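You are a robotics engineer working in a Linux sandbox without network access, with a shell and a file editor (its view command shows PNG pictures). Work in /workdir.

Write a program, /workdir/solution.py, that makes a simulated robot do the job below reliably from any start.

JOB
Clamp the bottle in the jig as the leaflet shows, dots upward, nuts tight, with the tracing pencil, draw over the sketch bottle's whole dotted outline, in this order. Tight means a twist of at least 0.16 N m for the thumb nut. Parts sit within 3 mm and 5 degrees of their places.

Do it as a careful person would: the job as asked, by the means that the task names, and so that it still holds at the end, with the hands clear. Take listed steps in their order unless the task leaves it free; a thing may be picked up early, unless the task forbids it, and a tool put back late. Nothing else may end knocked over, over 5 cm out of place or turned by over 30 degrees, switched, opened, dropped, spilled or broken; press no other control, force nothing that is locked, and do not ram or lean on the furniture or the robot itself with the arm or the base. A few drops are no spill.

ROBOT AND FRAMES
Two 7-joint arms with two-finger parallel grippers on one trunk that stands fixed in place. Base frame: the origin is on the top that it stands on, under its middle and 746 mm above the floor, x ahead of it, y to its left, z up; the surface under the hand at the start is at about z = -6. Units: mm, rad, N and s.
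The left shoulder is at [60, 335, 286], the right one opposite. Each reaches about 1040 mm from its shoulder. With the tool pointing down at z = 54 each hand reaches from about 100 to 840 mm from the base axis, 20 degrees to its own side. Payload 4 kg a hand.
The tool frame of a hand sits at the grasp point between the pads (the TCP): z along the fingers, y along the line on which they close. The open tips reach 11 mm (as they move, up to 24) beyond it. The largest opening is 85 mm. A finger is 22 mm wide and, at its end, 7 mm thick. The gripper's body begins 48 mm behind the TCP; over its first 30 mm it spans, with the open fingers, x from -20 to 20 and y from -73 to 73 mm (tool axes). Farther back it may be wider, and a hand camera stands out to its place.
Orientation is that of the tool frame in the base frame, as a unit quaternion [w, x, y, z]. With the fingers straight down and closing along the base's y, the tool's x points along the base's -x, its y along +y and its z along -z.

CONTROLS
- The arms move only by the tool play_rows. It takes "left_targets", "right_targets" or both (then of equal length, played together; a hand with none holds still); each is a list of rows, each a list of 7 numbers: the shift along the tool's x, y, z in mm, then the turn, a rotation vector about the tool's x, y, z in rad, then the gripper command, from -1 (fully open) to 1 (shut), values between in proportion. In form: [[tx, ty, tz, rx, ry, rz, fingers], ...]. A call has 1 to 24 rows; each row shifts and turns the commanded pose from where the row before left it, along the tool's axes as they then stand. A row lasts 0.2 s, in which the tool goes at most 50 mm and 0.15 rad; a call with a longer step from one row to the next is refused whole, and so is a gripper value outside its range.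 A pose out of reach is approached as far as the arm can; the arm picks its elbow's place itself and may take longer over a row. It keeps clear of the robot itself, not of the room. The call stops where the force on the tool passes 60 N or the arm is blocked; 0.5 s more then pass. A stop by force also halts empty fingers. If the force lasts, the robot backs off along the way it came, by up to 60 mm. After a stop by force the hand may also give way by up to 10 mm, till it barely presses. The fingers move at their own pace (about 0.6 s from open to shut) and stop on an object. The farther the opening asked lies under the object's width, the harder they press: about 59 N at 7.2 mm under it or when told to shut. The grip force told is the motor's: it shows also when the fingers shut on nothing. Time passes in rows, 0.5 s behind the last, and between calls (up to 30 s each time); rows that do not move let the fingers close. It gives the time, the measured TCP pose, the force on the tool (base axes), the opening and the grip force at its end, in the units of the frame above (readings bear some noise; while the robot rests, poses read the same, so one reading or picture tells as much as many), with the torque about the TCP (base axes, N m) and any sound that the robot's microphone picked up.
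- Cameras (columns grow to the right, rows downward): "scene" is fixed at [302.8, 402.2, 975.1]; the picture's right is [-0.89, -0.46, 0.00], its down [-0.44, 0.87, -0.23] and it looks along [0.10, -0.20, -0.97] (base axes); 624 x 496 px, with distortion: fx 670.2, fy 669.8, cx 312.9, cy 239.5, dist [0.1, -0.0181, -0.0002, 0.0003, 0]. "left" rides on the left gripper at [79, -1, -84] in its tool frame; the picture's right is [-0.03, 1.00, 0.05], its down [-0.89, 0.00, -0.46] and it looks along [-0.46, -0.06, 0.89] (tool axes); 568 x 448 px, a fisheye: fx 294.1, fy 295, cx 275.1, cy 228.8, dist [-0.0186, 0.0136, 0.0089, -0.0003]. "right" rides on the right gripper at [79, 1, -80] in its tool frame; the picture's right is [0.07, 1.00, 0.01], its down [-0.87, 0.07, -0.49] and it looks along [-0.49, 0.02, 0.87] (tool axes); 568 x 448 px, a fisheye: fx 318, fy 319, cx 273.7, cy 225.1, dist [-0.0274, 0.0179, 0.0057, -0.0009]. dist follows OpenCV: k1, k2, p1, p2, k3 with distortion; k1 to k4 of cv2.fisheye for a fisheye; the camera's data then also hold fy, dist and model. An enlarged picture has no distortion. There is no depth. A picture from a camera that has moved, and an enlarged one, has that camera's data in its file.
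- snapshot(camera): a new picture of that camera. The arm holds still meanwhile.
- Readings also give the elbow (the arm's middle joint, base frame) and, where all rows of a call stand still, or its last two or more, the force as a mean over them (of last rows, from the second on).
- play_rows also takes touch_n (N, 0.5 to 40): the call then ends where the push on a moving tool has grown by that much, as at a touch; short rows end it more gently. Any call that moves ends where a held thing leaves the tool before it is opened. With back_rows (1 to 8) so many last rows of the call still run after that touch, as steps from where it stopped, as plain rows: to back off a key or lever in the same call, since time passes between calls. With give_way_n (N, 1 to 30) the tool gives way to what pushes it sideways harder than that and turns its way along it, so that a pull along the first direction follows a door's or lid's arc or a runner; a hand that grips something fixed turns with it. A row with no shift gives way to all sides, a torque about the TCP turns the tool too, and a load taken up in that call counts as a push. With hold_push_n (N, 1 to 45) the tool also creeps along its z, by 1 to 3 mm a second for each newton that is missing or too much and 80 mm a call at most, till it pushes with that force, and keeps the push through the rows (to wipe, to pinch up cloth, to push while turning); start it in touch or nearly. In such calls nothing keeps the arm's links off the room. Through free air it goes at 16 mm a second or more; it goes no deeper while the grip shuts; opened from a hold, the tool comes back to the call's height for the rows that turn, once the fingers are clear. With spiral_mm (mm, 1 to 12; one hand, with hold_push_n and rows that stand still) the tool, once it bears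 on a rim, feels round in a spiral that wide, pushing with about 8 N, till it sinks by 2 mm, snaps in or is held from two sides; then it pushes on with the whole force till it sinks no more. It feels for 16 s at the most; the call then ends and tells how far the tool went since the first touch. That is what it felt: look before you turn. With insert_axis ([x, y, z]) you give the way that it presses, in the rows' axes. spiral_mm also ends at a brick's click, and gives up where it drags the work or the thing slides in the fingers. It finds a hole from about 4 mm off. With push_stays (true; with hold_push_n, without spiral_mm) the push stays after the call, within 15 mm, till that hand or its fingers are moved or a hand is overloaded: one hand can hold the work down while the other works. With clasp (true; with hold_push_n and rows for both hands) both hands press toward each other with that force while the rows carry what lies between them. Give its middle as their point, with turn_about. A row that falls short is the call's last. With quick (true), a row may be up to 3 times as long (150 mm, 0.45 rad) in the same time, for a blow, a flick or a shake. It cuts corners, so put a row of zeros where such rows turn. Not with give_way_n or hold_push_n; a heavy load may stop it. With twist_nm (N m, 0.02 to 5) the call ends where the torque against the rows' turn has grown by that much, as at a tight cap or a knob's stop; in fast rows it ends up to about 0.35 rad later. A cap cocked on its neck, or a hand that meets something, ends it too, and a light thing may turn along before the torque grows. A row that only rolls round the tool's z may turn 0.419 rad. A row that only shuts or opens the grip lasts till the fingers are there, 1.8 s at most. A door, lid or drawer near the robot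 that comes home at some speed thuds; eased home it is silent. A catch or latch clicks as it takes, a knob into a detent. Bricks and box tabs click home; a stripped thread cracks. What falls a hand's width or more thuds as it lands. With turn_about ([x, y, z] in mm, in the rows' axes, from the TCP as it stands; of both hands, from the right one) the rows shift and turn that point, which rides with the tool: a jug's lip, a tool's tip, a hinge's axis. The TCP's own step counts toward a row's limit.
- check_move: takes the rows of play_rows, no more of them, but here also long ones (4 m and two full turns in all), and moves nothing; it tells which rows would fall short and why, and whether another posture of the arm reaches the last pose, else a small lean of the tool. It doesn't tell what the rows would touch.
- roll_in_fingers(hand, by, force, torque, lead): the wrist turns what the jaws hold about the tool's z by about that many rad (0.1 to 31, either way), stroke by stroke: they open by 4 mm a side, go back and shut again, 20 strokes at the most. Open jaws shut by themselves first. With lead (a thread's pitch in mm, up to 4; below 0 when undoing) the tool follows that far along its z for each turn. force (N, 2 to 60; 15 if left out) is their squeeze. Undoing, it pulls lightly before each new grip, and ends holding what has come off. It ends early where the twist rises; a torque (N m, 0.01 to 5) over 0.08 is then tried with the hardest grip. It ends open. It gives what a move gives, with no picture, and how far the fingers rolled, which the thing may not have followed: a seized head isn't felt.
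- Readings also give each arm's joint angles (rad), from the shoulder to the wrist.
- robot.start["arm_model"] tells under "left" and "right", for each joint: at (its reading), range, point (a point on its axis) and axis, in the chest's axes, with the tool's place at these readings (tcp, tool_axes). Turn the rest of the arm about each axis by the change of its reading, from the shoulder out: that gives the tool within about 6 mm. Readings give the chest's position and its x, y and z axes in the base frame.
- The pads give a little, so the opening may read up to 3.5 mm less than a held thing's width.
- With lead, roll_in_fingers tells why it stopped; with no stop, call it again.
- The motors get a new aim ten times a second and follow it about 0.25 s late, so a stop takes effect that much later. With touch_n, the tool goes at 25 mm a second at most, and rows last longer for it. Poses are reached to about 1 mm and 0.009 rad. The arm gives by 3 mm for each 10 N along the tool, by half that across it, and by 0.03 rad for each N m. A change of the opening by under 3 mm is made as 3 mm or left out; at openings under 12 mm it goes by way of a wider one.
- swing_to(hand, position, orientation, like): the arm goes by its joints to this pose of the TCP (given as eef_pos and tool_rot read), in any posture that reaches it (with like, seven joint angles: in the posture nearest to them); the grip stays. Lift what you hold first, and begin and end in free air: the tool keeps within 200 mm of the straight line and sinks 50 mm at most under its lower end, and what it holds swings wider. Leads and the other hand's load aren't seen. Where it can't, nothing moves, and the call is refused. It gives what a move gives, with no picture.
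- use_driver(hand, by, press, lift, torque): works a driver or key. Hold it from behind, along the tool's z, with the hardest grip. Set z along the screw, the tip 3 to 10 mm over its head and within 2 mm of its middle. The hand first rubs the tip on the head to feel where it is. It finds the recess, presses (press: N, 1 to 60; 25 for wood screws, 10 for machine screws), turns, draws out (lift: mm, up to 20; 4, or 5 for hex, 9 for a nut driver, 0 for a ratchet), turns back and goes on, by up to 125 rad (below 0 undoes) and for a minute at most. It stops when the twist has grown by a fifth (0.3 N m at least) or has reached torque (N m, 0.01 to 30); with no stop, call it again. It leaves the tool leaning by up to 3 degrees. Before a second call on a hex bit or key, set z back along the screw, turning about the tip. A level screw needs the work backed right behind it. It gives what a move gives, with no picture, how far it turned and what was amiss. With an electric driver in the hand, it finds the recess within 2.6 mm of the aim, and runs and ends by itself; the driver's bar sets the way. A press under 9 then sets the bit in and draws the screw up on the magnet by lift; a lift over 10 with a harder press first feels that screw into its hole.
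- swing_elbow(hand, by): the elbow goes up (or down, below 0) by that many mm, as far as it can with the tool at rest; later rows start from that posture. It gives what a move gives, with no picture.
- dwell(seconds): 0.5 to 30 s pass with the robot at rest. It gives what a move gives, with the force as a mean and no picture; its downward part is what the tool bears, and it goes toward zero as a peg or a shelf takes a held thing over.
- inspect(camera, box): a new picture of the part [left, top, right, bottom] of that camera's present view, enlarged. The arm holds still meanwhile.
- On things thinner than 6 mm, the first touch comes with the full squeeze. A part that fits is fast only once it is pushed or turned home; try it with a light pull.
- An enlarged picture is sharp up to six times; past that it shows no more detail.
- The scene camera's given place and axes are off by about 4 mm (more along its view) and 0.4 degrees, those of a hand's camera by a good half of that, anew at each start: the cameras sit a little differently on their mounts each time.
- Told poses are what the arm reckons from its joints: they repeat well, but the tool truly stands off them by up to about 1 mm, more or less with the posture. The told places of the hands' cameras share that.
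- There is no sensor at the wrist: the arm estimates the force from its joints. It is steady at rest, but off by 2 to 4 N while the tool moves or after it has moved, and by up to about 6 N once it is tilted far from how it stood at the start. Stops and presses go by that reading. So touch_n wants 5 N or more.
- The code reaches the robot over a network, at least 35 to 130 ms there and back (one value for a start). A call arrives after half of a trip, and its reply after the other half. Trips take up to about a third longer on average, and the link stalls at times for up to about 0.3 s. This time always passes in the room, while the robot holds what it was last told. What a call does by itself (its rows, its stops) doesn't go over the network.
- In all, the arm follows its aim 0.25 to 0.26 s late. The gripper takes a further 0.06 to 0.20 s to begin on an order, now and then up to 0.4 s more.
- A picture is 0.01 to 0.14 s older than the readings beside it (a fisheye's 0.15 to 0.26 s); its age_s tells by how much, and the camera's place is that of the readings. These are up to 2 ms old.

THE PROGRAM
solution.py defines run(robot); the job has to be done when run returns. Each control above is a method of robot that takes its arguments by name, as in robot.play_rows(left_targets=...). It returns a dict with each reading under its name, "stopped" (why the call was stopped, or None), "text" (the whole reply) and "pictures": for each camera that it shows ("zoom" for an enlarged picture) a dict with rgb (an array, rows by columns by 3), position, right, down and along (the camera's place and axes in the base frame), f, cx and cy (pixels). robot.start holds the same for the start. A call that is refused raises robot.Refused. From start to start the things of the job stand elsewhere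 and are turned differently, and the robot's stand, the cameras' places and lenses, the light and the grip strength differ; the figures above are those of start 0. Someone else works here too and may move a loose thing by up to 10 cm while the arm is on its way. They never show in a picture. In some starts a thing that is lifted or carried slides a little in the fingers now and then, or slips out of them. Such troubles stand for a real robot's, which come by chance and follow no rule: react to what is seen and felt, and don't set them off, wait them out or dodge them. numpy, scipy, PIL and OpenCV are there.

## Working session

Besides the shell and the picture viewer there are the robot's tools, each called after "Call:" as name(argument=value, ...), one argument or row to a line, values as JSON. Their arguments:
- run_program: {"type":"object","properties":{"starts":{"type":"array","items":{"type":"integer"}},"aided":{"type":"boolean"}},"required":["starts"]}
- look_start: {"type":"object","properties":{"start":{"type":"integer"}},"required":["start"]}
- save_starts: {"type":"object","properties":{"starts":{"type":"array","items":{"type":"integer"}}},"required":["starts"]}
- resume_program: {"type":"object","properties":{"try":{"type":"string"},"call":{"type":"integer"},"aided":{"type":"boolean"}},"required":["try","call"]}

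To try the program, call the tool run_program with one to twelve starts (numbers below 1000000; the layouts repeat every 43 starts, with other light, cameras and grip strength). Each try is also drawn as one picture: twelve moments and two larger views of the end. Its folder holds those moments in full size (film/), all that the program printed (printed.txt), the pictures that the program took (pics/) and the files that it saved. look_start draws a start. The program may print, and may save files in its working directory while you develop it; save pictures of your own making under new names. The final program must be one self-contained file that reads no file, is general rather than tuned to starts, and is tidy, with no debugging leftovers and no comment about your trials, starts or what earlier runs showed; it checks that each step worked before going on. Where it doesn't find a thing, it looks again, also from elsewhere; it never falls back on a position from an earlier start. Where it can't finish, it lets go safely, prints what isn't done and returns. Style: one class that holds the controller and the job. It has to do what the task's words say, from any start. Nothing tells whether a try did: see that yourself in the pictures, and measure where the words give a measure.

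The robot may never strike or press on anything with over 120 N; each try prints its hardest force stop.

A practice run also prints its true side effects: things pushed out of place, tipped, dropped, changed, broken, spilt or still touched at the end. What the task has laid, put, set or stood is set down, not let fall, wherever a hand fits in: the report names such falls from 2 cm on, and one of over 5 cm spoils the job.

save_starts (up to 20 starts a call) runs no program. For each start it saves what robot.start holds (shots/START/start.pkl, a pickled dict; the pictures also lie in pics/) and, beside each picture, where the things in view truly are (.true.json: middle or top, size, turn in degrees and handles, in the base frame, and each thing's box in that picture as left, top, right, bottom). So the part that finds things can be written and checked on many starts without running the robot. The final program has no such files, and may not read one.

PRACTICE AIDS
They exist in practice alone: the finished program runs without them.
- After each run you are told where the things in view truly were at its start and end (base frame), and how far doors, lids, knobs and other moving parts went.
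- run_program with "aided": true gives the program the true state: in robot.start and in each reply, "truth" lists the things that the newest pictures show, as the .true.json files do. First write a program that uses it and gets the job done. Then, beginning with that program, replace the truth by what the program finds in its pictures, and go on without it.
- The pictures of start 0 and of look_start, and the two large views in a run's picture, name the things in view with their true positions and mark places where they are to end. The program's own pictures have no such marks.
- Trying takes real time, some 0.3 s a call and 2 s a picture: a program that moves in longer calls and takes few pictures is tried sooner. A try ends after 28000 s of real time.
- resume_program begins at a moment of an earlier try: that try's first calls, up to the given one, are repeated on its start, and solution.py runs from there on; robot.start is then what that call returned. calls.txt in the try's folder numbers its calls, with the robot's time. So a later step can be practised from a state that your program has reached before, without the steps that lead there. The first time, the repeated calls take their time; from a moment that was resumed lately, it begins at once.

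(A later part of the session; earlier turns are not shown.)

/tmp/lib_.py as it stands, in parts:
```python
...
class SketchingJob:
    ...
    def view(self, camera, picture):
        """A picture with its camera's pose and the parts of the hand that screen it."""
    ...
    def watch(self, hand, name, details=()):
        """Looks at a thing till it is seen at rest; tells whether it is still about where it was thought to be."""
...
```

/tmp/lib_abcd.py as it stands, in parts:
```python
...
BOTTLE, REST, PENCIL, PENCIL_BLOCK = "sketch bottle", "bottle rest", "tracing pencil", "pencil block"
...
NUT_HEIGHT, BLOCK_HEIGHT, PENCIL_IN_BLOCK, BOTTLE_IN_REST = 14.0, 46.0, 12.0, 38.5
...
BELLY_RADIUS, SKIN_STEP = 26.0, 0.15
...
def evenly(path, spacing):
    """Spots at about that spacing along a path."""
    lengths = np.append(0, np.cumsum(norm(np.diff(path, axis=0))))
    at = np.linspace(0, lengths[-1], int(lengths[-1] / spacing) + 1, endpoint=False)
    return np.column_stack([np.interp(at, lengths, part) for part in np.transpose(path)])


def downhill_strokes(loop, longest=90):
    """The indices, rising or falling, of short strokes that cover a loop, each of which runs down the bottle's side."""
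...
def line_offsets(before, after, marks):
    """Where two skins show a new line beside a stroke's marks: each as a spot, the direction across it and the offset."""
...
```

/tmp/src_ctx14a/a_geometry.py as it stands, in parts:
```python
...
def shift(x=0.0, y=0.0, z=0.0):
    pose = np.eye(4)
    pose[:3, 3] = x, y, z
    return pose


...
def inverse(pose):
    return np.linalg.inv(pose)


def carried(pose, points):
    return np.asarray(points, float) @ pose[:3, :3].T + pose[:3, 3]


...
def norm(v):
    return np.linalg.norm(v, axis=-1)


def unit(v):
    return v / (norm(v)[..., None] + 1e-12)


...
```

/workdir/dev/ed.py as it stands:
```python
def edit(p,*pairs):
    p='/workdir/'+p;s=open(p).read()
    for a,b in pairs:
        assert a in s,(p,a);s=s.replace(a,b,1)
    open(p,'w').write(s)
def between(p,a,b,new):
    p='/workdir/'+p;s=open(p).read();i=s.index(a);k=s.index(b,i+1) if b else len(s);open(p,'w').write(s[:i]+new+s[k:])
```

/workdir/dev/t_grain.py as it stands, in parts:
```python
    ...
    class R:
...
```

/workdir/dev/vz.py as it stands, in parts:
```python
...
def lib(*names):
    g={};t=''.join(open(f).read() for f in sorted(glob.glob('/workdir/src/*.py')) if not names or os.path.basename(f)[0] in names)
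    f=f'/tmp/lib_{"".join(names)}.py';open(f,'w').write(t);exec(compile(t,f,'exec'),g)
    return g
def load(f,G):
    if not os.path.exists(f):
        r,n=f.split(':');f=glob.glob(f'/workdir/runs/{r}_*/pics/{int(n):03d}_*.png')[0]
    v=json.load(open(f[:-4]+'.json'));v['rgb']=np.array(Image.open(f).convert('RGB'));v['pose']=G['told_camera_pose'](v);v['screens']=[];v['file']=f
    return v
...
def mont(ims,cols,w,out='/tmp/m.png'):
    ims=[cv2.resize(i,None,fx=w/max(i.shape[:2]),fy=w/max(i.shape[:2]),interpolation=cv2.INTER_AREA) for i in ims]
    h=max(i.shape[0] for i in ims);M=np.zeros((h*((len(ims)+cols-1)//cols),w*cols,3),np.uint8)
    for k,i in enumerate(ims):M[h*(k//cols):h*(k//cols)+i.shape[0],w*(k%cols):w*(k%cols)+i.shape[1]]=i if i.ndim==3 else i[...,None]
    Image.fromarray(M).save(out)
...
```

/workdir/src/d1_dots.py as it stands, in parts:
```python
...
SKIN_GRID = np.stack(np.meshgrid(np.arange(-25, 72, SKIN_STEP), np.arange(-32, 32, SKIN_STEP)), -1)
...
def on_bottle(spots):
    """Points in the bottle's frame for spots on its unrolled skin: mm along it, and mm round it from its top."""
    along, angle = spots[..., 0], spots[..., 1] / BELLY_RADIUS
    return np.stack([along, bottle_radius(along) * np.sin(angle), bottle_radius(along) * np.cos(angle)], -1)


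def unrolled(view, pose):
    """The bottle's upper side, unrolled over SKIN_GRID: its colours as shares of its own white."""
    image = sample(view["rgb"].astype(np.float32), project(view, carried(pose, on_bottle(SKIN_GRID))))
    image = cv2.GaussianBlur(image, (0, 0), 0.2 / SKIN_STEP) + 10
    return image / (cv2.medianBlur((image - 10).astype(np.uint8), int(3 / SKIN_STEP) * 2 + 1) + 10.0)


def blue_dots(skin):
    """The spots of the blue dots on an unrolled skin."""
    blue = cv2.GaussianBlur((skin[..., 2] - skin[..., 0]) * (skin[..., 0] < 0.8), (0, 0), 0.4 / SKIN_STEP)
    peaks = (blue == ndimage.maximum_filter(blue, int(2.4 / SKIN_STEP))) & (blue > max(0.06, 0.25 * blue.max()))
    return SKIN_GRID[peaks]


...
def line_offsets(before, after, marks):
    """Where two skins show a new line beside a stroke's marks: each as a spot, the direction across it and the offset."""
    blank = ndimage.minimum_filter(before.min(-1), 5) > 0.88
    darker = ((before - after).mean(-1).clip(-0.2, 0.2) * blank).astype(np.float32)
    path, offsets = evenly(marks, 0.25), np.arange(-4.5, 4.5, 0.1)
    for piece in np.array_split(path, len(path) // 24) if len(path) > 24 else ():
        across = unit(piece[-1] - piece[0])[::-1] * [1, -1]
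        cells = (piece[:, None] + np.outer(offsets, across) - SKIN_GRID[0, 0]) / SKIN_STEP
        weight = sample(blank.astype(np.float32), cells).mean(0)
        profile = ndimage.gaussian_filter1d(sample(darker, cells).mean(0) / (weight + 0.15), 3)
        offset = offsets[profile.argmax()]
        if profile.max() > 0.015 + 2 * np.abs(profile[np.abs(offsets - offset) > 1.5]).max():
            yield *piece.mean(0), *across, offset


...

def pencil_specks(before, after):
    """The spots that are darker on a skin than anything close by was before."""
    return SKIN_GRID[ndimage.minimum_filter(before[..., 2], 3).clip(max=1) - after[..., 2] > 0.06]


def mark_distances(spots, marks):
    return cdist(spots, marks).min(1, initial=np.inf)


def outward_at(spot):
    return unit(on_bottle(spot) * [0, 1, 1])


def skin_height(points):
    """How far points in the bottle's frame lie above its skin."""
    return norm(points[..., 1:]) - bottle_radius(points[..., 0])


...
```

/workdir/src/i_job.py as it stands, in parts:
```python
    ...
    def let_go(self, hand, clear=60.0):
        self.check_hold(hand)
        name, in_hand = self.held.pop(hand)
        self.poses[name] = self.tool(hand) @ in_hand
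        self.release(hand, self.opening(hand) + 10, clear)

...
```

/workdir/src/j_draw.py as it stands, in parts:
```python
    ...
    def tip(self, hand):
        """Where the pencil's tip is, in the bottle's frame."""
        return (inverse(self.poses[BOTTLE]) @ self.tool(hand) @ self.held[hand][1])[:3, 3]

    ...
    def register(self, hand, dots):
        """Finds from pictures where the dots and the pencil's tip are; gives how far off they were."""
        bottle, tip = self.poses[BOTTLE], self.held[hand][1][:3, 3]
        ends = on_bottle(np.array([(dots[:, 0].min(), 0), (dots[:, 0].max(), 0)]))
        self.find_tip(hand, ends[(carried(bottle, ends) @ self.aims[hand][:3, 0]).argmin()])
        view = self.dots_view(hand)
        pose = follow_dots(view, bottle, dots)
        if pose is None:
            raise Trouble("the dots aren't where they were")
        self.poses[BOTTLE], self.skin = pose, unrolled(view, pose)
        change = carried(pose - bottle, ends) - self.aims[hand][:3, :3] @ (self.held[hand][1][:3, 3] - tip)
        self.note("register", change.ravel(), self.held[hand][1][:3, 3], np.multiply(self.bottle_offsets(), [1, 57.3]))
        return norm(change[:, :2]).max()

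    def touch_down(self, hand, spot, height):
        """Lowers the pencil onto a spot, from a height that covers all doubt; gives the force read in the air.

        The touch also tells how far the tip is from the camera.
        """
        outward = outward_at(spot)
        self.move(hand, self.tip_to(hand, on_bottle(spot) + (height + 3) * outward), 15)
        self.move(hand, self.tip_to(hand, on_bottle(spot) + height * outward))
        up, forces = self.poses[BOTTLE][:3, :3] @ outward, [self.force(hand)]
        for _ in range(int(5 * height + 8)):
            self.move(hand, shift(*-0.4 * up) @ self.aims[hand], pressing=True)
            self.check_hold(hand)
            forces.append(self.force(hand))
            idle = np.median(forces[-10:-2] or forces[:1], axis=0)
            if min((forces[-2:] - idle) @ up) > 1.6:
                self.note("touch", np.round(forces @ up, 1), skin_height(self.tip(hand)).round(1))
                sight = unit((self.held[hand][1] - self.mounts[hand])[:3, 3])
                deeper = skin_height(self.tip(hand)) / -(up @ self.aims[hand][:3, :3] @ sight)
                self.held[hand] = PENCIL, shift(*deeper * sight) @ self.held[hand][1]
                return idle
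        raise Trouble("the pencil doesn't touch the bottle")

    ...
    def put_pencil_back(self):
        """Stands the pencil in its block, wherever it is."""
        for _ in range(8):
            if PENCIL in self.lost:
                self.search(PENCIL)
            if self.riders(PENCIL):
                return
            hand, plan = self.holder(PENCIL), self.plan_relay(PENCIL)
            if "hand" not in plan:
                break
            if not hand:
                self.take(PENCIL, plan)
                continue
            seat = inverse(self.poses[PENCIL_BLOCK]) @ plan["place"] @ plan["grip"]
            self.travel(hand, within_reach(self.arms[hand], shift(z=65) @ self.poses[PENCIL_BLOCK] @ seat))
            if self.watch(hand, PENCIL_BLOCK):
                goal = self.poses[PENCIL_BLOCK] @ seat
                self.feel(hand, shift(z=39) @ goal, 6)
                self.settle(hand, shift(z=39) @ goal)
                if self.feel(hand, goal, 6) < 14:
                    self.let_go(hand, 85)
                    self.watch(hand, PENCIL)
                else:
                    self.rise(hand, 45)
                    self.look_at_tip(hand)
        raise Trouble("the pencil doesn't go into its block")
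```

View /tmp/m.png

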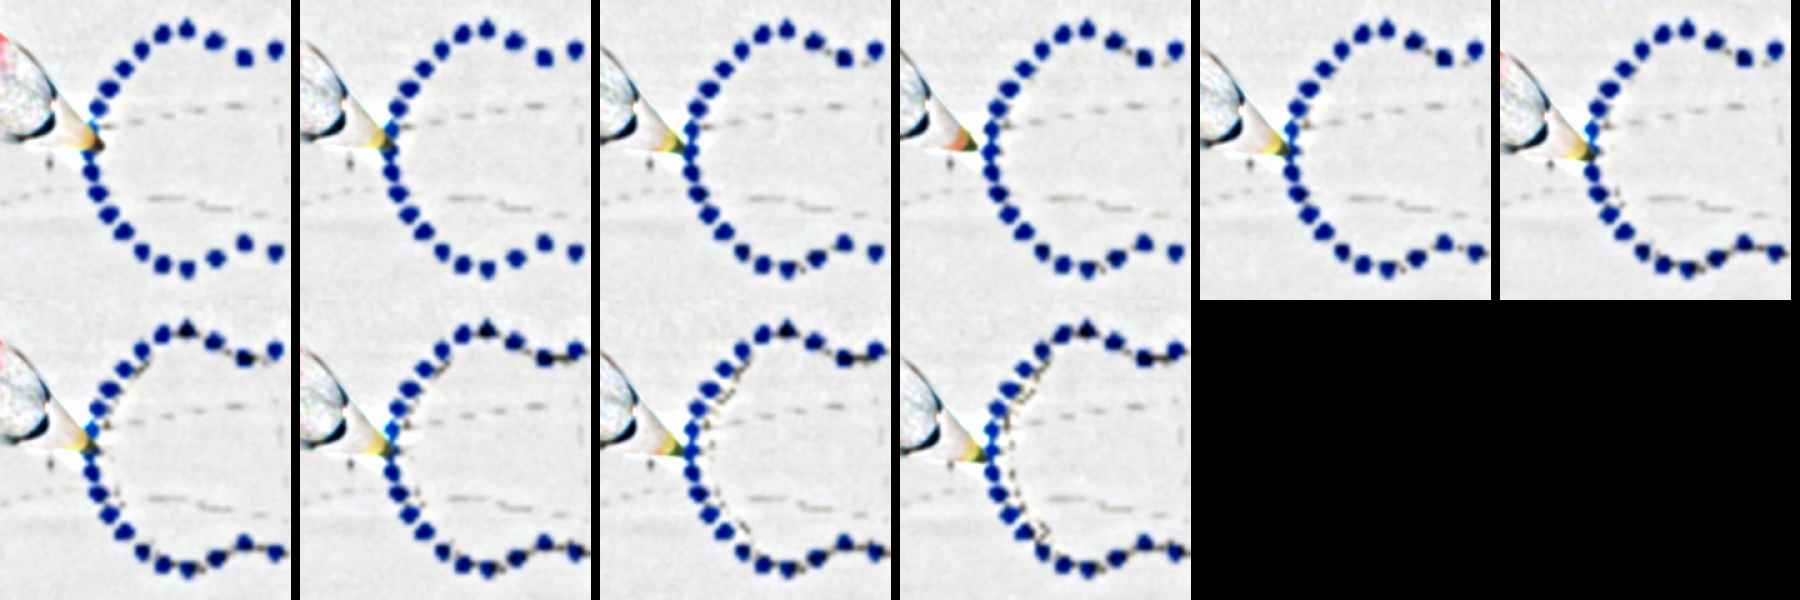

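```bash
cd /workdir/dev && export OMP_NUM_THREADS=1 && cat > t_offs.py <<'EOF'
import pickle,sys
from vz import *
G=lib('a','b','c','d');globals().update({k:v for k,v in G.items() if not k.startswith('__')})
for s,o in pickle.load(open(f'/tmp/regs{sys.argv[1]}.pkl','rb')).items():
    if sys.argv[2:] and str(s) not in sys.argv[2:]:continue
    d=o['dots'];loop=evenly([*d,d[0]],.25);R=[(n,k.astype(np.float32)) for n,k in o['regs'] if n not in o.get('other',[])]
    if 'other' not in o:R=[(n,k) for n,k in R if ((k[...,0]-k[...,2])>.2).sum()>10]
    out=[]
    for i in range(1,len(R)):
        for st in downhill_strokes(loop):
            for x,y,ax,ay,off in line_offsets(R[i-1][1],R[i][1],loop[st%len(loop)]):
                inward=np.sign(np.dot([ax,ay],d.mean(0)-[x,y]))*off
                if abs(off)>1.15:out.append('%d:(%d,%d)%+.1f'%(i,x-d[:,0].min(),y,inward))
    print(s,*out)
EOF
python3 t_offs.py 047; grep -n "def pencil_shape" -A16 ../src/b_shapes.py; grep -n "PENCIL_PIVOT" ../src/*.py | head -3;  python3 - <<'EOF'
import pickle
from vz import *
G=lib('a','b','c','d');globals().update({k:v for k,v in G.items() if not k.startswith('__')})
o=pickle.load(open('/tmp/regs047.pkl','rb'))[369937];x0,x1,y0,y1=[int(t/SKIN_STEP) for t in(-3+25,66+25,-30+32,26+32)]
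mont([(o['regs'][i][1].astype(np.float32)[y0:y1,x0:x1].clip(.4,1.05)*390-156).clip(0,255).astype(np.uint8) for i in (5,9,13,17,21,25,29,33)],4,420)
EOF
```

```text
369937 5:(51,-3)-4.5 8:(44,-16)+3.8 8:(37,-19)+1.9 11:(21,12)-1.4 11:(26,16)-1.7 11:(31,19)-1.2 12:(51,3)-1.5 13:(49,-10)+2.1 16:(3,-9)+1.2 18:(44,-16)+1.2 22:(51,-3)-4.5 24:(51,-3)-1.2 27:(51,-3)-4.5 28:(26,16)+1.3 34:(37,-19)+2.0
452082 2:(49,10)+1.2 3:(51,-3)+1.3 13:(0,3)-1.6 18:(44,-15)+1.2 27:(0,3)-1.6
581533 3:(48,10)+1.3 4:(0,-3)-1.7 6:(0,-3)-2.8 8:(0,3)-2.0 10:(0,3)-1.4 14:(0,-3)-1.7 16:(0,3)-2.1 17:(3,-9)+1.6 19:(0,-3)-1.7 20:(26,16)+1.2 21:(0,3)-2.0 23:(3,8)+2.3 24:(3,-9)+2.3 25:(3,8)+1.4 25:(7,13)+1.4 27:(0,-3)-1.6
476708 7:(0,3)-3.8 10:(0,3)-4.5 12:(0,3)-4.5 20:(0,3)-4.5 22:(0,3)-4.5
599517 3:(0,-3)-2.8 5:(0,-3)-2.3 11:(0,-3)-2.0 21:(0,-3)-2.2
361154 1:(29,18)+1.2 4:(48,10)+1.3 7:(3,-8)-1.2 8:(51,3)-1.2 9:(51,-3)-1.7 9:(37,-19)+1.2 11:(43,16)-1.3 11:(22,13)-1.2 11:(15,12)-1.7 11:(4,8)-1.6 11:(8,13)-1.9 14:(51,3)-1.5 14:(43,16)-1.9 14:(8,13)-2.1 16:(4,8)-1.6 16:(8,13)-1.7 17:(43,16)-2.6 18:(51,3)-1.3 25:(51,-3)-1.5 26:(51,3)-1.3 27:(51,-3)-1.7 29:(51,-3)-1.4 34:(51,3)-1.2 35:(51,-3)-1.6
270932 17:(0,2)-2.0 22:(0,2)-2.6
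538336 2:(51,-3)+2.1 2:(51,3)+1.8 4:(15,12)+1.4 6:(0,3)-3.0 7:(0,3)-2.3 10:(0,3)-2.7 12:(48,10)-1.2 16:(0,3)-2.4 17:(31,19)-1.6 20:(0,3)-2.8 21:(21,12)+1.8 22:(0,3)-2.6 26:(0,3)-2.5 28:(0,3)-2.4 31:(0,3)-2.4 34:(0,3)-2.5
406334 7:(49,-10)-1.4 10:(49,-10)-1.4 16:(51,-3)-3.3 16:(8,-13)-1.4
412477 2:(51,3)-1.3 12:(51,3)-1.5 22:(51,3)-1.5
646462 3:(48,10)+1.3 4:(0,3)-1.9 4:(15,12)+1.4 5:(3,8)+1.4 5:(8,13)+1.4 10:(0,-3)+1.6 10:(0,3)-2.1 11:(22,-13)+1.3 15:(8,13)-1.3 17:(0,3)-2.2 19:(22,13)+1.4 20:(0,3)-2.0 22:(0,-3)-2.1 23:(3,8)-2.0 31:(8,-13)+1.3
201:def pencil_shape(low=34.5, high=73.0, end=110.5, sleeve=8.4, body=3.8, cone=16.0):
202-    """Its frame lies at its tip, with z along it."""
203-    return assemble(lathe(np.eye(4), [(0, 0), (0, 0.5), (cone, body), (low, body)], 1.0),
204-                    lathe(np.eye(4), [(low, body), (low, sleeve), (high, sleeve), (high, body)], 1.0),
205-                    lathe(np.eye(4), [(high, body), (end, body), (113, 0)], 1.0), radius=60.0, vague=0.4)
206-
207-
208-def pencil_block_shape():
209-    """The hole in the block, and the room that the block takes however it is turned."""
210-    room = [circle(z * Z, radius, 40)[:, :3] for z, radius in ((0, 35), (BLOCK_HEIGHT, 35), (BLOCK_HEIGHT, 20))]
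211-    core = hull(np.vstack(room[:2]) * [0.7, 0.7, 1])
212-    return assemble(rims((BLOCK_HEIGHT * Z, 4.9, 60)), dict(skin=room, solids=[core]), radius=35.0)
213-
214-
215-def rest_shape():
216-    """The bottle's rest, in the frame of the bottle that lies in it."""
217-    return assemble(block(-84, 66, -36, 36, -BOTTLE_IN_REST, -33), block(-76, -58, -36, 36, -33, -5),
../src/b_shapes.py:31:LEAD, TIGHT, HOLDING_PUSH, PENCIL_PIVOT = 1.0, 0.16, 22.0, 58.0
../src/b_shapes.py:262:    PENCIL: pinched_round(gripped(pencil_shape(), 17, 44, spins=16, leans=(0, 0.15, -0.15, 0.3, 0.45)), PENCIL_PIVOT),
../src/j_draw.py:89:        pivot = carried(in_hand, PENCIL_PIVOT * Z)
```

View /tmp/m.png

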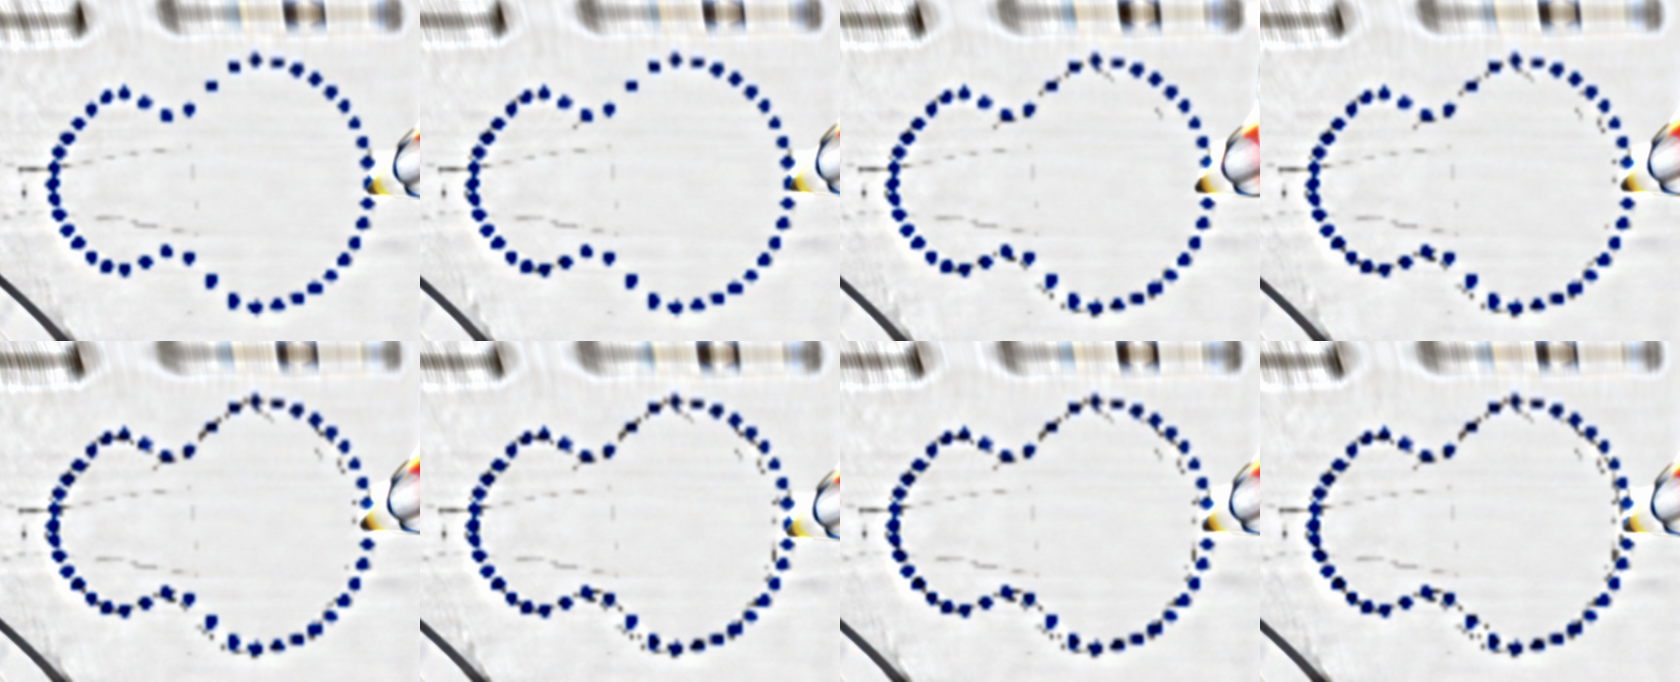

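```bash
cd /workdir/dev && export OMP_NUM_THREADS=1 && grep -n "def let_go" -A12 ../src/i_job.py; grep -n "^def norm\|^def unit\|^def carried" -A3 ../src/a_geometry.py; python3 - <<'EOF'
from ed import edit,between
edit('src/d1_dots.py',
("def blue_dots(skin):",
'''def in_plain_sight(view, pose, pencil):
    """Which cells of the unrolled skin face the camera and lie well clear of the pencil before them."""
    heights, eye = np.arange(0, 50, 4), carried(inverse(pose), view["pose"][:3, 3])
    rays, axis = unit(on_bottle(SKIN_GRID) - eye), carried(inverse(pose) @ pencil, np.outer(heights, Z)) - eye
    clear = norm(axis) ** 2 - (rays @ axis.T) ** 2 > (2.2 + 0.24 * heights) ** 2
    return clear.all(-1) & ((rays * outward_at(SKIN_GRID)).sum(-1) < -0.22)


def blue_dots(skin):'''),
("    blank = ndimage.minimum_filter(before.min(-1), 5) > 0.88\n","    blank = (ndimage.minimum_filter(before.min(-1), 5) > 0.88) & after.any(-1)\n"))
between('src/d1_dots.py','def pencil_specks','def mark_distances','''def pencil_specks(before, after):
    """The spots that have turned darker than anything close by was before, and those that a skin blacks out as unseen."""
    darkest = ndimage.minimum_filter(before[..., 2], 3).clip(max=1)
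    return SKIN_GRID[(darkest - after[..., 2] > 0.06) | (darkest == 0)]


''')
edit('src/j_draw.py',
("""        self.poses[BOTTLE], self.skin = pose, unrolled(view, pose)
""","""        self.poses[BOTTLE] = pose
        self.skin = unrolled(view, pose) * in_plain_sight(view, pose, view["tool"] @ self.held[hand][1])[..., None]
"""),
("The touch also tells how far the tip is from the camera.","The touch also tells how far the tip is from the camera: the less, the more the spot faces away from that."),
("""                deeper = skin_height(self.tip(hand)) / -(up @ self.aims[hand][:3, :3] @ sight)
""","""                facing = -up @ self.aims[hand][:3, :3] @ sight
                deeper = skin_height(self.tip(hand)) * facing / max(facing ** 2, 0.5)
"""),
("""                    self.let_go(hand, 85)
                    self.watch(hand, PENCIL)
""","""                    self.let_go(hand, 85)
                    self.poses[PENCIL] = self.poses[PENCIL_BLOCK] @ shift(z=PENCIL_IN_BLOCK)
                    self.watch(hand, PENCIL)
"""))
EOF
./build.sh; python3 lint.py; python3 -c "
import pickle;s=pickle.load(open('../runs/045_start416/end.pkl','rb'));print(list(s))"; ./notes.sh 045_start416 | grep -A1 "skin" | sed -n '20,24p' | cut -c1-200; grep -n "def search" -A42 ../src/h_search.py | grep -v "self.note("
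```

```text
109:    def let_go(self, hand, clear=60.0):
110-        self.check_hold(hand)
111-        name, in_hand = self.held.pop(hand)
112-        self.poses[name] = self.tool(hand) @ in_hand
113-        self.release(hand, self.opening(hand) + 10, clear)
114-
115-    def holding_at(self, hand, seat):
116-        """The tool pose that brings the held thing to a pose in the jig's frame."""
117-        return self.poses[JIG] @ seat @ inverse(self.held[hand][1])
118-
119-    def bring_over(self, hand, seat, height, details=()):
120-        """Measures the jig and the held thing, and brings that to the height above the table, over its seat."""
121-        over, bottom = at_height(seat, height), SHAPES[self.held[hand][0]]["skin"][:, 2].min()
57:def carried(pose, points):
58-    return np.asarray(points, float) @ pose[:3, :3].T + pose[:3, 3]
59-
60-
--
83:def norm(v):
84-    return np.linalg.norm(v, axis=-1)
85-
86-
87:def unit(v):
88-    return v / (norm(v)[..., None] + 1e-12)
89-
90-
undefined attempt trouble
2570 lines; >120: 53 >130: 0 >140: 0
['reading', 'arms', 'mounts', 'grips', 'aims', 'trunk', 'table', 'room', 'poses', 'held', 'fitted', 'lost', 'calibration', 'busy', 'last_goal', 'spoilt', 'blocked', 'free_turn', 'marks', 'skin', 'ntr', 'nskin', 'late', 'start', 'x']
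1357 register [0.44 -0.34 -0. 0.34 -0.35 0. ] [1.37 -0. 66.79] [1.39 -4.08]
--
1381 skin pics/1450_zoom.png
1381 register [-0.16 -0.21 -0.34 -0.09 -0.21 -0.2 ] [1.1 -0.02 67.1 ] [1.55 -4.29]
--
64:    def search(self, *names):
65-        """Looks for things from one place after another, each time where they are likeliest to be."""
66-        area = grid(np.arange(-640, 660, 40), np.arange(-640, 160, 40), [0])
67-        area = area[in_work_area(area)]
68-        chance = 0.05 + (np.abs(area[:, :2] - [15, -270]) < [450, 240]).all(1)
69-        area, missing = carried(at_height(self.poses[LEAFLET], self.table), area), list(names)
70-        last, spoilt = self.lost.get(names[0], self.poses.get(names[0])), list(self.spoilt)
71-        if last is not None:
72-            chance += 3000 * np.exp(-norm(area[:, :2] - last[:2, 3]) / 45)
73-        for look in range(16):
74-            if look == 6:
75-                chance += self.hints(missing[0], area) * chance.sum()
76-            middle = area[(np.exp(-(cdist(area, area) / 190) ** 2) @ chance).argmax()]
77-            chance *= 1 - 0.5 * (norm(area - middle) < 130)
78-            try:
79-                view = self.snapshot(self.look_down_on(middle, 380, 90))
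80-            except Trouble:
81-                continue
82-            finally:
83-                self.spoilt.append((self.busy, self.last_goal))
85-            self.calibrate(self.busy)
86-            missing = [name for name in missing if not self.identify(view, name, middle, look)]
87-            if not missing:
88-                self.spoilt = spoilt
89-                return
90-            clear = np.mean([in_sight(view, area[None] + offset)[0][0] for offset in grid((-40, 40), (-40, 40), [0])], 0)
91-            chance *= 1 - 0.92 * clear ** 2 * (np.abs(area - middle).max(1) < 230)
92-        raise Trouble(f"the {missing[0]} isn't found")
93-
94-    def hints(self, name, area):
95-        """Which points of the area lie by something that the scene camera might take for a thing."""
96-        view = self.snapshot("scene")
97-        poses = [pose for upset in (0, 1) for pose in
98-                 itertools.islice(filter(partial(self.is_vacant, name), spot_thing(name, upset, view, area.mean(0), 600)), 2)]
99-        return sum(norm(area - pose[:3, 3]) < 60 for pose in poses)
100-
101-    def survey(self):
102-        """Finds the leaflet, the kit and the table's height."""
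103-        for hand in HANDS:
104-            self.calibrate(hand)
105-            self.unwind(hand)
106-        if LEAFLET not in self.poses:
```

```bash
cd /workdir; ls; ls dev | head -100; wc -l src/* solution.py
```

```text
dev
pics
runs
shots
solution.py
src
start0
__pycache__
base0.py
build.sh
campos.py
chk.py
ed.py
ends046.py
ends047.py
exp_head.py
gaps.py
joints.py
jt.py
kin.py
lay.py
leaf17.pkl
leans.py
lint.py
marks.py
mont.py
moved.py
notes.sh
offplan.py
parfit.py
pool.py
q5.py
regskins.py
rel.py
replay.py
roll.py
rolls.py
room_frames.pkl
s.sh
seq.py
show.py
solution_046.py
solution_047.py
spy.py
t.py
t_breaks.py
t_cal.py
t_draw.py
t_grain.py
t_grip.py
t_grip2.py
t_hold.py
t_leaf.py
t_line.py
t_offs.py
t_outline.py
t_relay.py
t_spot.py
timing.py
tips.py
top.py
track.py
vz.py
waist.py
why.py
x_draw.py
x_draw2.py
x_fine.py
x_flip.py
x_job.py
x_lock.py
x_lock2.py
x_multi.py
x_nut.py
x_room.py
x_settle.py
x_survey.py
x_survey2.py
x_upset.py
   142 src/a_geometry.py
   324 src/b_shapes.py
   140 src/c_fit.py
   142 src/d0_spot.py
   158 src/d1_dots.py
   241 src/e_arm.py
   146 src/f_robot.py
   396 src/g_plan.py
   124 src/h_look.py
   115 src/h_search.py
   334 src/i_job.py
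   263 src/j_draw.py
    70 src/k_steps.py
     4 src/z_run.py
  2569 solution.py
  5168 total
```

```bash
cd /workdir; cat src/d1_dots.py
```

```text
# ---------------------------------------------------------------- the dotted outline

BELLY_RADIUS, SKIN_STEP = 26.0, 0.15
PENCIL_PUSH, SIDE_GIVE, END_GIVE = 2.6, 0.7, 0.37
SKIN_GRID = np.stack(np.meshgrid(np.arange(-25, 72, SKIN_STEP), np.arange(-32, 32, SKIN_STEP)), -1)


def bottle_radius(x):
    return np.interp(x, *np.transpose(BOTTLE_BODY[:-2]))


def on_bottle(spots):
    """Points in the bottle's frame for spots on its unrolled skin: mm along it, and mm round it from its top."""
    along, angle = spots[..., 0], spots[..., 1] / BELLY_RADIUS
    return np.stack([along, bottle_radius(along) * np.sin(angle), bottle_radius(along) * np.cos(angle)], -1)


def unrolled(view, pose):
    """The bottle's upper side, unrolled over SKIN_GRID: its colours as shares of its own white."""
    image = sample(view["rgb"].astype(np.float32), project(view, carried(pose, on_bottle(SKIN_GRID))))
    image = cv2.GaussianBlur(image, (0, 0), 0.2 / SKIN_STEP) + 10
    return image / (cv2.medianBlur((image - 10).astype(np.uint8), int(3 / SKIN_STEP) * 2 + 1) + 10.0)


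def in_plain_sight(view, pose, pencil):
    """Which cells of the unrolled skin face the camera and lie well clear of the pencil before them."""
    heights, eye = np.arange(0, 50, 4), carried(inverse(pose), view["pose"][:3, 3])
    rays, axis = unit(on_bottle(SKIN_GRID) - eye), carried(inverse(pose) @ pencil, np.outer(heights, Z)) - eye
    clear = norm(axis) ** 2 - (rays @ axis.T) ** 2 > (2.2 + 0.24 * heights) ** 2
    return clear.all(-1) & ((rays * outward_at(SKIN_GRID)).sum(-1) < -0.22)


def blue_dots(skin):
    """The spots of the blue dots on an unrolled skin."""
    blue = cv2.GaussianBlur((skin[..., 2] - skin[..., 0]) * (skin[..., 0] < 0.8), (0, 0), 0.4 / SKIN_STEP)
    peaks = (blue == ndimage.maximum_filter(blue, int(2.4 / SKIN_STEP))) & (blue > max(0.06, 0.25 * blue.max()))
    return SKIN_GRID[peaks]


def closed_loop(spots):
    """The largest chain of spots, in the order of the shortest way round it."""
    apart = norm(spots[:, None] - spots)
    labels = connected_components(apart < 7)[1]
    order, rest = [], list(np.flatnonzero(labels == np.bincount(labels).argmax()))
    while rest:
        order.append(rest.pop(apart[order[-1], rest].argmin() if order else 0))
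    for _, (i, k) in itertools.product(range(5), itertools.combinations(range(len(order)), 2)):
        a, b, c, d = order[i - 1], order[i], order[k - 1], order[k]
        if apart[a, c] + apart[b, d] < apart[a, b] + apart[c, d] - 1e-6:
            order[i:k] = order[i:k][::-1]
    return spots[order]


def lead_tip(view, pencil):
    """The pixel of a held pencil's tip, found by the bare wood of its point before the white bottle; or None."""
    per_mm, (behind, tip) = view["f"] / gap(view["pose"], pencil)[0], project(view, carried(pencil, [5 * Z, 0 * Z]))
    half, across = int(8 * per_mm), unit(tip - behind)[::-1] * [1, -1]

    def cone(low, high, more):
        rings = np.vstack([circle(height * Z, 0.3 + 0.23 * height + more, 16)[:, :3] for height in (low, high)])
        corners = cv2.convexHull((project(view, carried(pencil, rings)) - tip + half).round().astype(np.int32))
        return cv2.fillConvexPoly(np.zeros((2 * half + 1,) * 2, np.float32), corners, 1)

    def aside(image, middle):
        return (np.moveaxis(np.indices(image.shape)[::-1], 0, -1) - middle) @ across / per_mm

    image = tones(view, 0.12 * per_mm)
    redness = image[..., 0] - image[..., 2]
    redness = (redness - np.median(redness[image[..., 2] > np.median(image[..., 2])])).clip(0, 0.3)
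    around = cone(0, 6, 2) * (1 - cone(2.5, 16, 0.1))
    wood, *sides = [cv2.filter2D(redness, -1, part / (part.sum() + 1e-6))
                    for part in (cone(3, 8, 0), around * (aside(around, half) < 0), around * (aside(around, half) > 0))]
    _, score, _, pixel = cv2.minMaxLoc((wood - np.maximum(*sides)) * (np.abs(aside(wood, tip)) < 2))
    return np.array(pixel, float) if score > 0.12 else None


def evenly(path, spacing):
    """Spots at about that spacing along a path."""
    lengths = np.append(0, np.cumsum(norm(np.diff(path, axis=0))))
    at = np.linspace(0, lengths[-1], int(lengths[-1] / spacing) + 1, endpoint=False)
    return np.column_stack([np.interp(at, lengths, part) for part in np.transpose(path)])


def downhill_strokes(loop, longest=90):
    """The indices, rising or falling, of short strokes that cover a loop, each of which runs down the bottle's side."""
    depth = ndimage.gaussian_filter1d(np.abs(loop[:, 1]), 8, mode="wrap")
    senses = np.where(np.roll(depth, -1) > depth, 1, -1)
    turns = np.flatnonzero(senses != np.roll(senses, 1))
    return [part for first, last in zip(turns, [*turns[1:], turns[0] + len(loop)])
            for part in np.array_split(np.arange(first, last + 1)[::senses[first]], (last - first) // longest + 1)]


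def follow_dots(view, pose, dots):
    """The bottle's pose, close to the given one, that puts its known dots where a view shows them; or None."""
    per_mm, slack = view["f"] / gap(view["pose"], pose)[0], np.array([3, 3, 2, 0.05, 0.01, 0.03])

    def places(spots, twist):
        return project(view, carried(nudged(pose, pose, twist * slack), on_bottle(spots))) / per_mm

    twist = np.zeros(6)
    seen = places(blue_dots(unrolled(view, pose)), twist)
    shifts = seen[:, None] - places(dots, twist)
    pairs = np.argwhere(norm(shifts) < 12)
    agree = cdist(*[shifts[tuple(pairs.T)]] * 2) < 0.9
    if agree.sum(1).max(initial=0) < 12:
        return None
    which, known = pairs[agree[agree.sum(1).argmax()]].T
    for _ in range(3):
        twist = least_squares(lambda t: np.append((places(dots[known], t) - seen[which]) / 0.2, t), twist).x
        which, known = np.nonzero(cdist(seen, places(dots, twist)) < 0.9)
    return nudged(pose, pose, twist * slack)


def line_offsets(before, after, marks):
    """Where two skins show a new line beside a stroke's marks: each as a spot, the direction across it and the offset."""
    blank = (ndimage.minimum_filter(before.min(-1), 5) > 0.88) & after.any(-1)
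    darker = ((before - after).mean(-1).clip(-0.2, 0.2) * blank).astype(np.float32)
    path, offsets = evenly(marks, 0.25), np.arange(-4.5, 4.5, 0.1)
    for piece in np.array_split(path, len(path) // 24) if len(path) > 24 else ():
        across = unit(piece[-1] - piece[0])[::-1] * [1, -1]
        cells = (piece[:, None] + np.outer(offsets, across) - SKIN_GRID[0, 0]) / SKIN_STEP
        weight = sample(blank.astype(np.float32), cells).mean(0)
        profile = ndimage.gaussian_filter1d(sample(darker, cells).mean(0) / (weight + 0.15), 3)
        offset = offsets[profile.argmax()]
        if profile.max() > 0.015 + 2 * np.abs(profile[np.abs(offsets - offset) > 1.5]).max():
            yield *piece.mean(0), *across, offset


def line_drift(offsets, spots):
    """How far beside the spots the pencil's line comes out, by a smooth fit to the offsets seen so far."""
    places, across, sizes = np.split(np.reshape(offsets, (-1, 5)), [2, 4], axis=1)
    among, toward = [np.exp(-cdist(some / [60, 28], places / [60, 28]) ** 2) for some in (places, spots)]
    return toward @ (across * np.linalg.solve(among * (across @ across.T) + 0.4 * np.eye(len(places)), sizes))


def pencil_specks(before, after):
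    """The spots that have turned darker than anything close by was before, and those that a skin blacks out as unseen."""
    darkest = ndimage.minimum_filter(before[..., 2], 3).clip(max=1)
    return SKIN_GRID[(darkest - after[..., 2] > 0.06) | (darkest == 0)]


def mark_distances(spots, marks):
    return cdist(spots, marks).min(1, initial=np.inf)


def outward_at(spot):
    return unit(on_bottle(spot) * [0, 1, 1])


def skin_height(points):
    """How far points in the bottle's frame lie above its skin."""
    return norm(points[..., 1:]) - bottle_radius(points[..., 0])


def spot_under(point):
    return np.array([point[0], BELLY_RADIUS * np.arctan2(point[1], point[2])])
```

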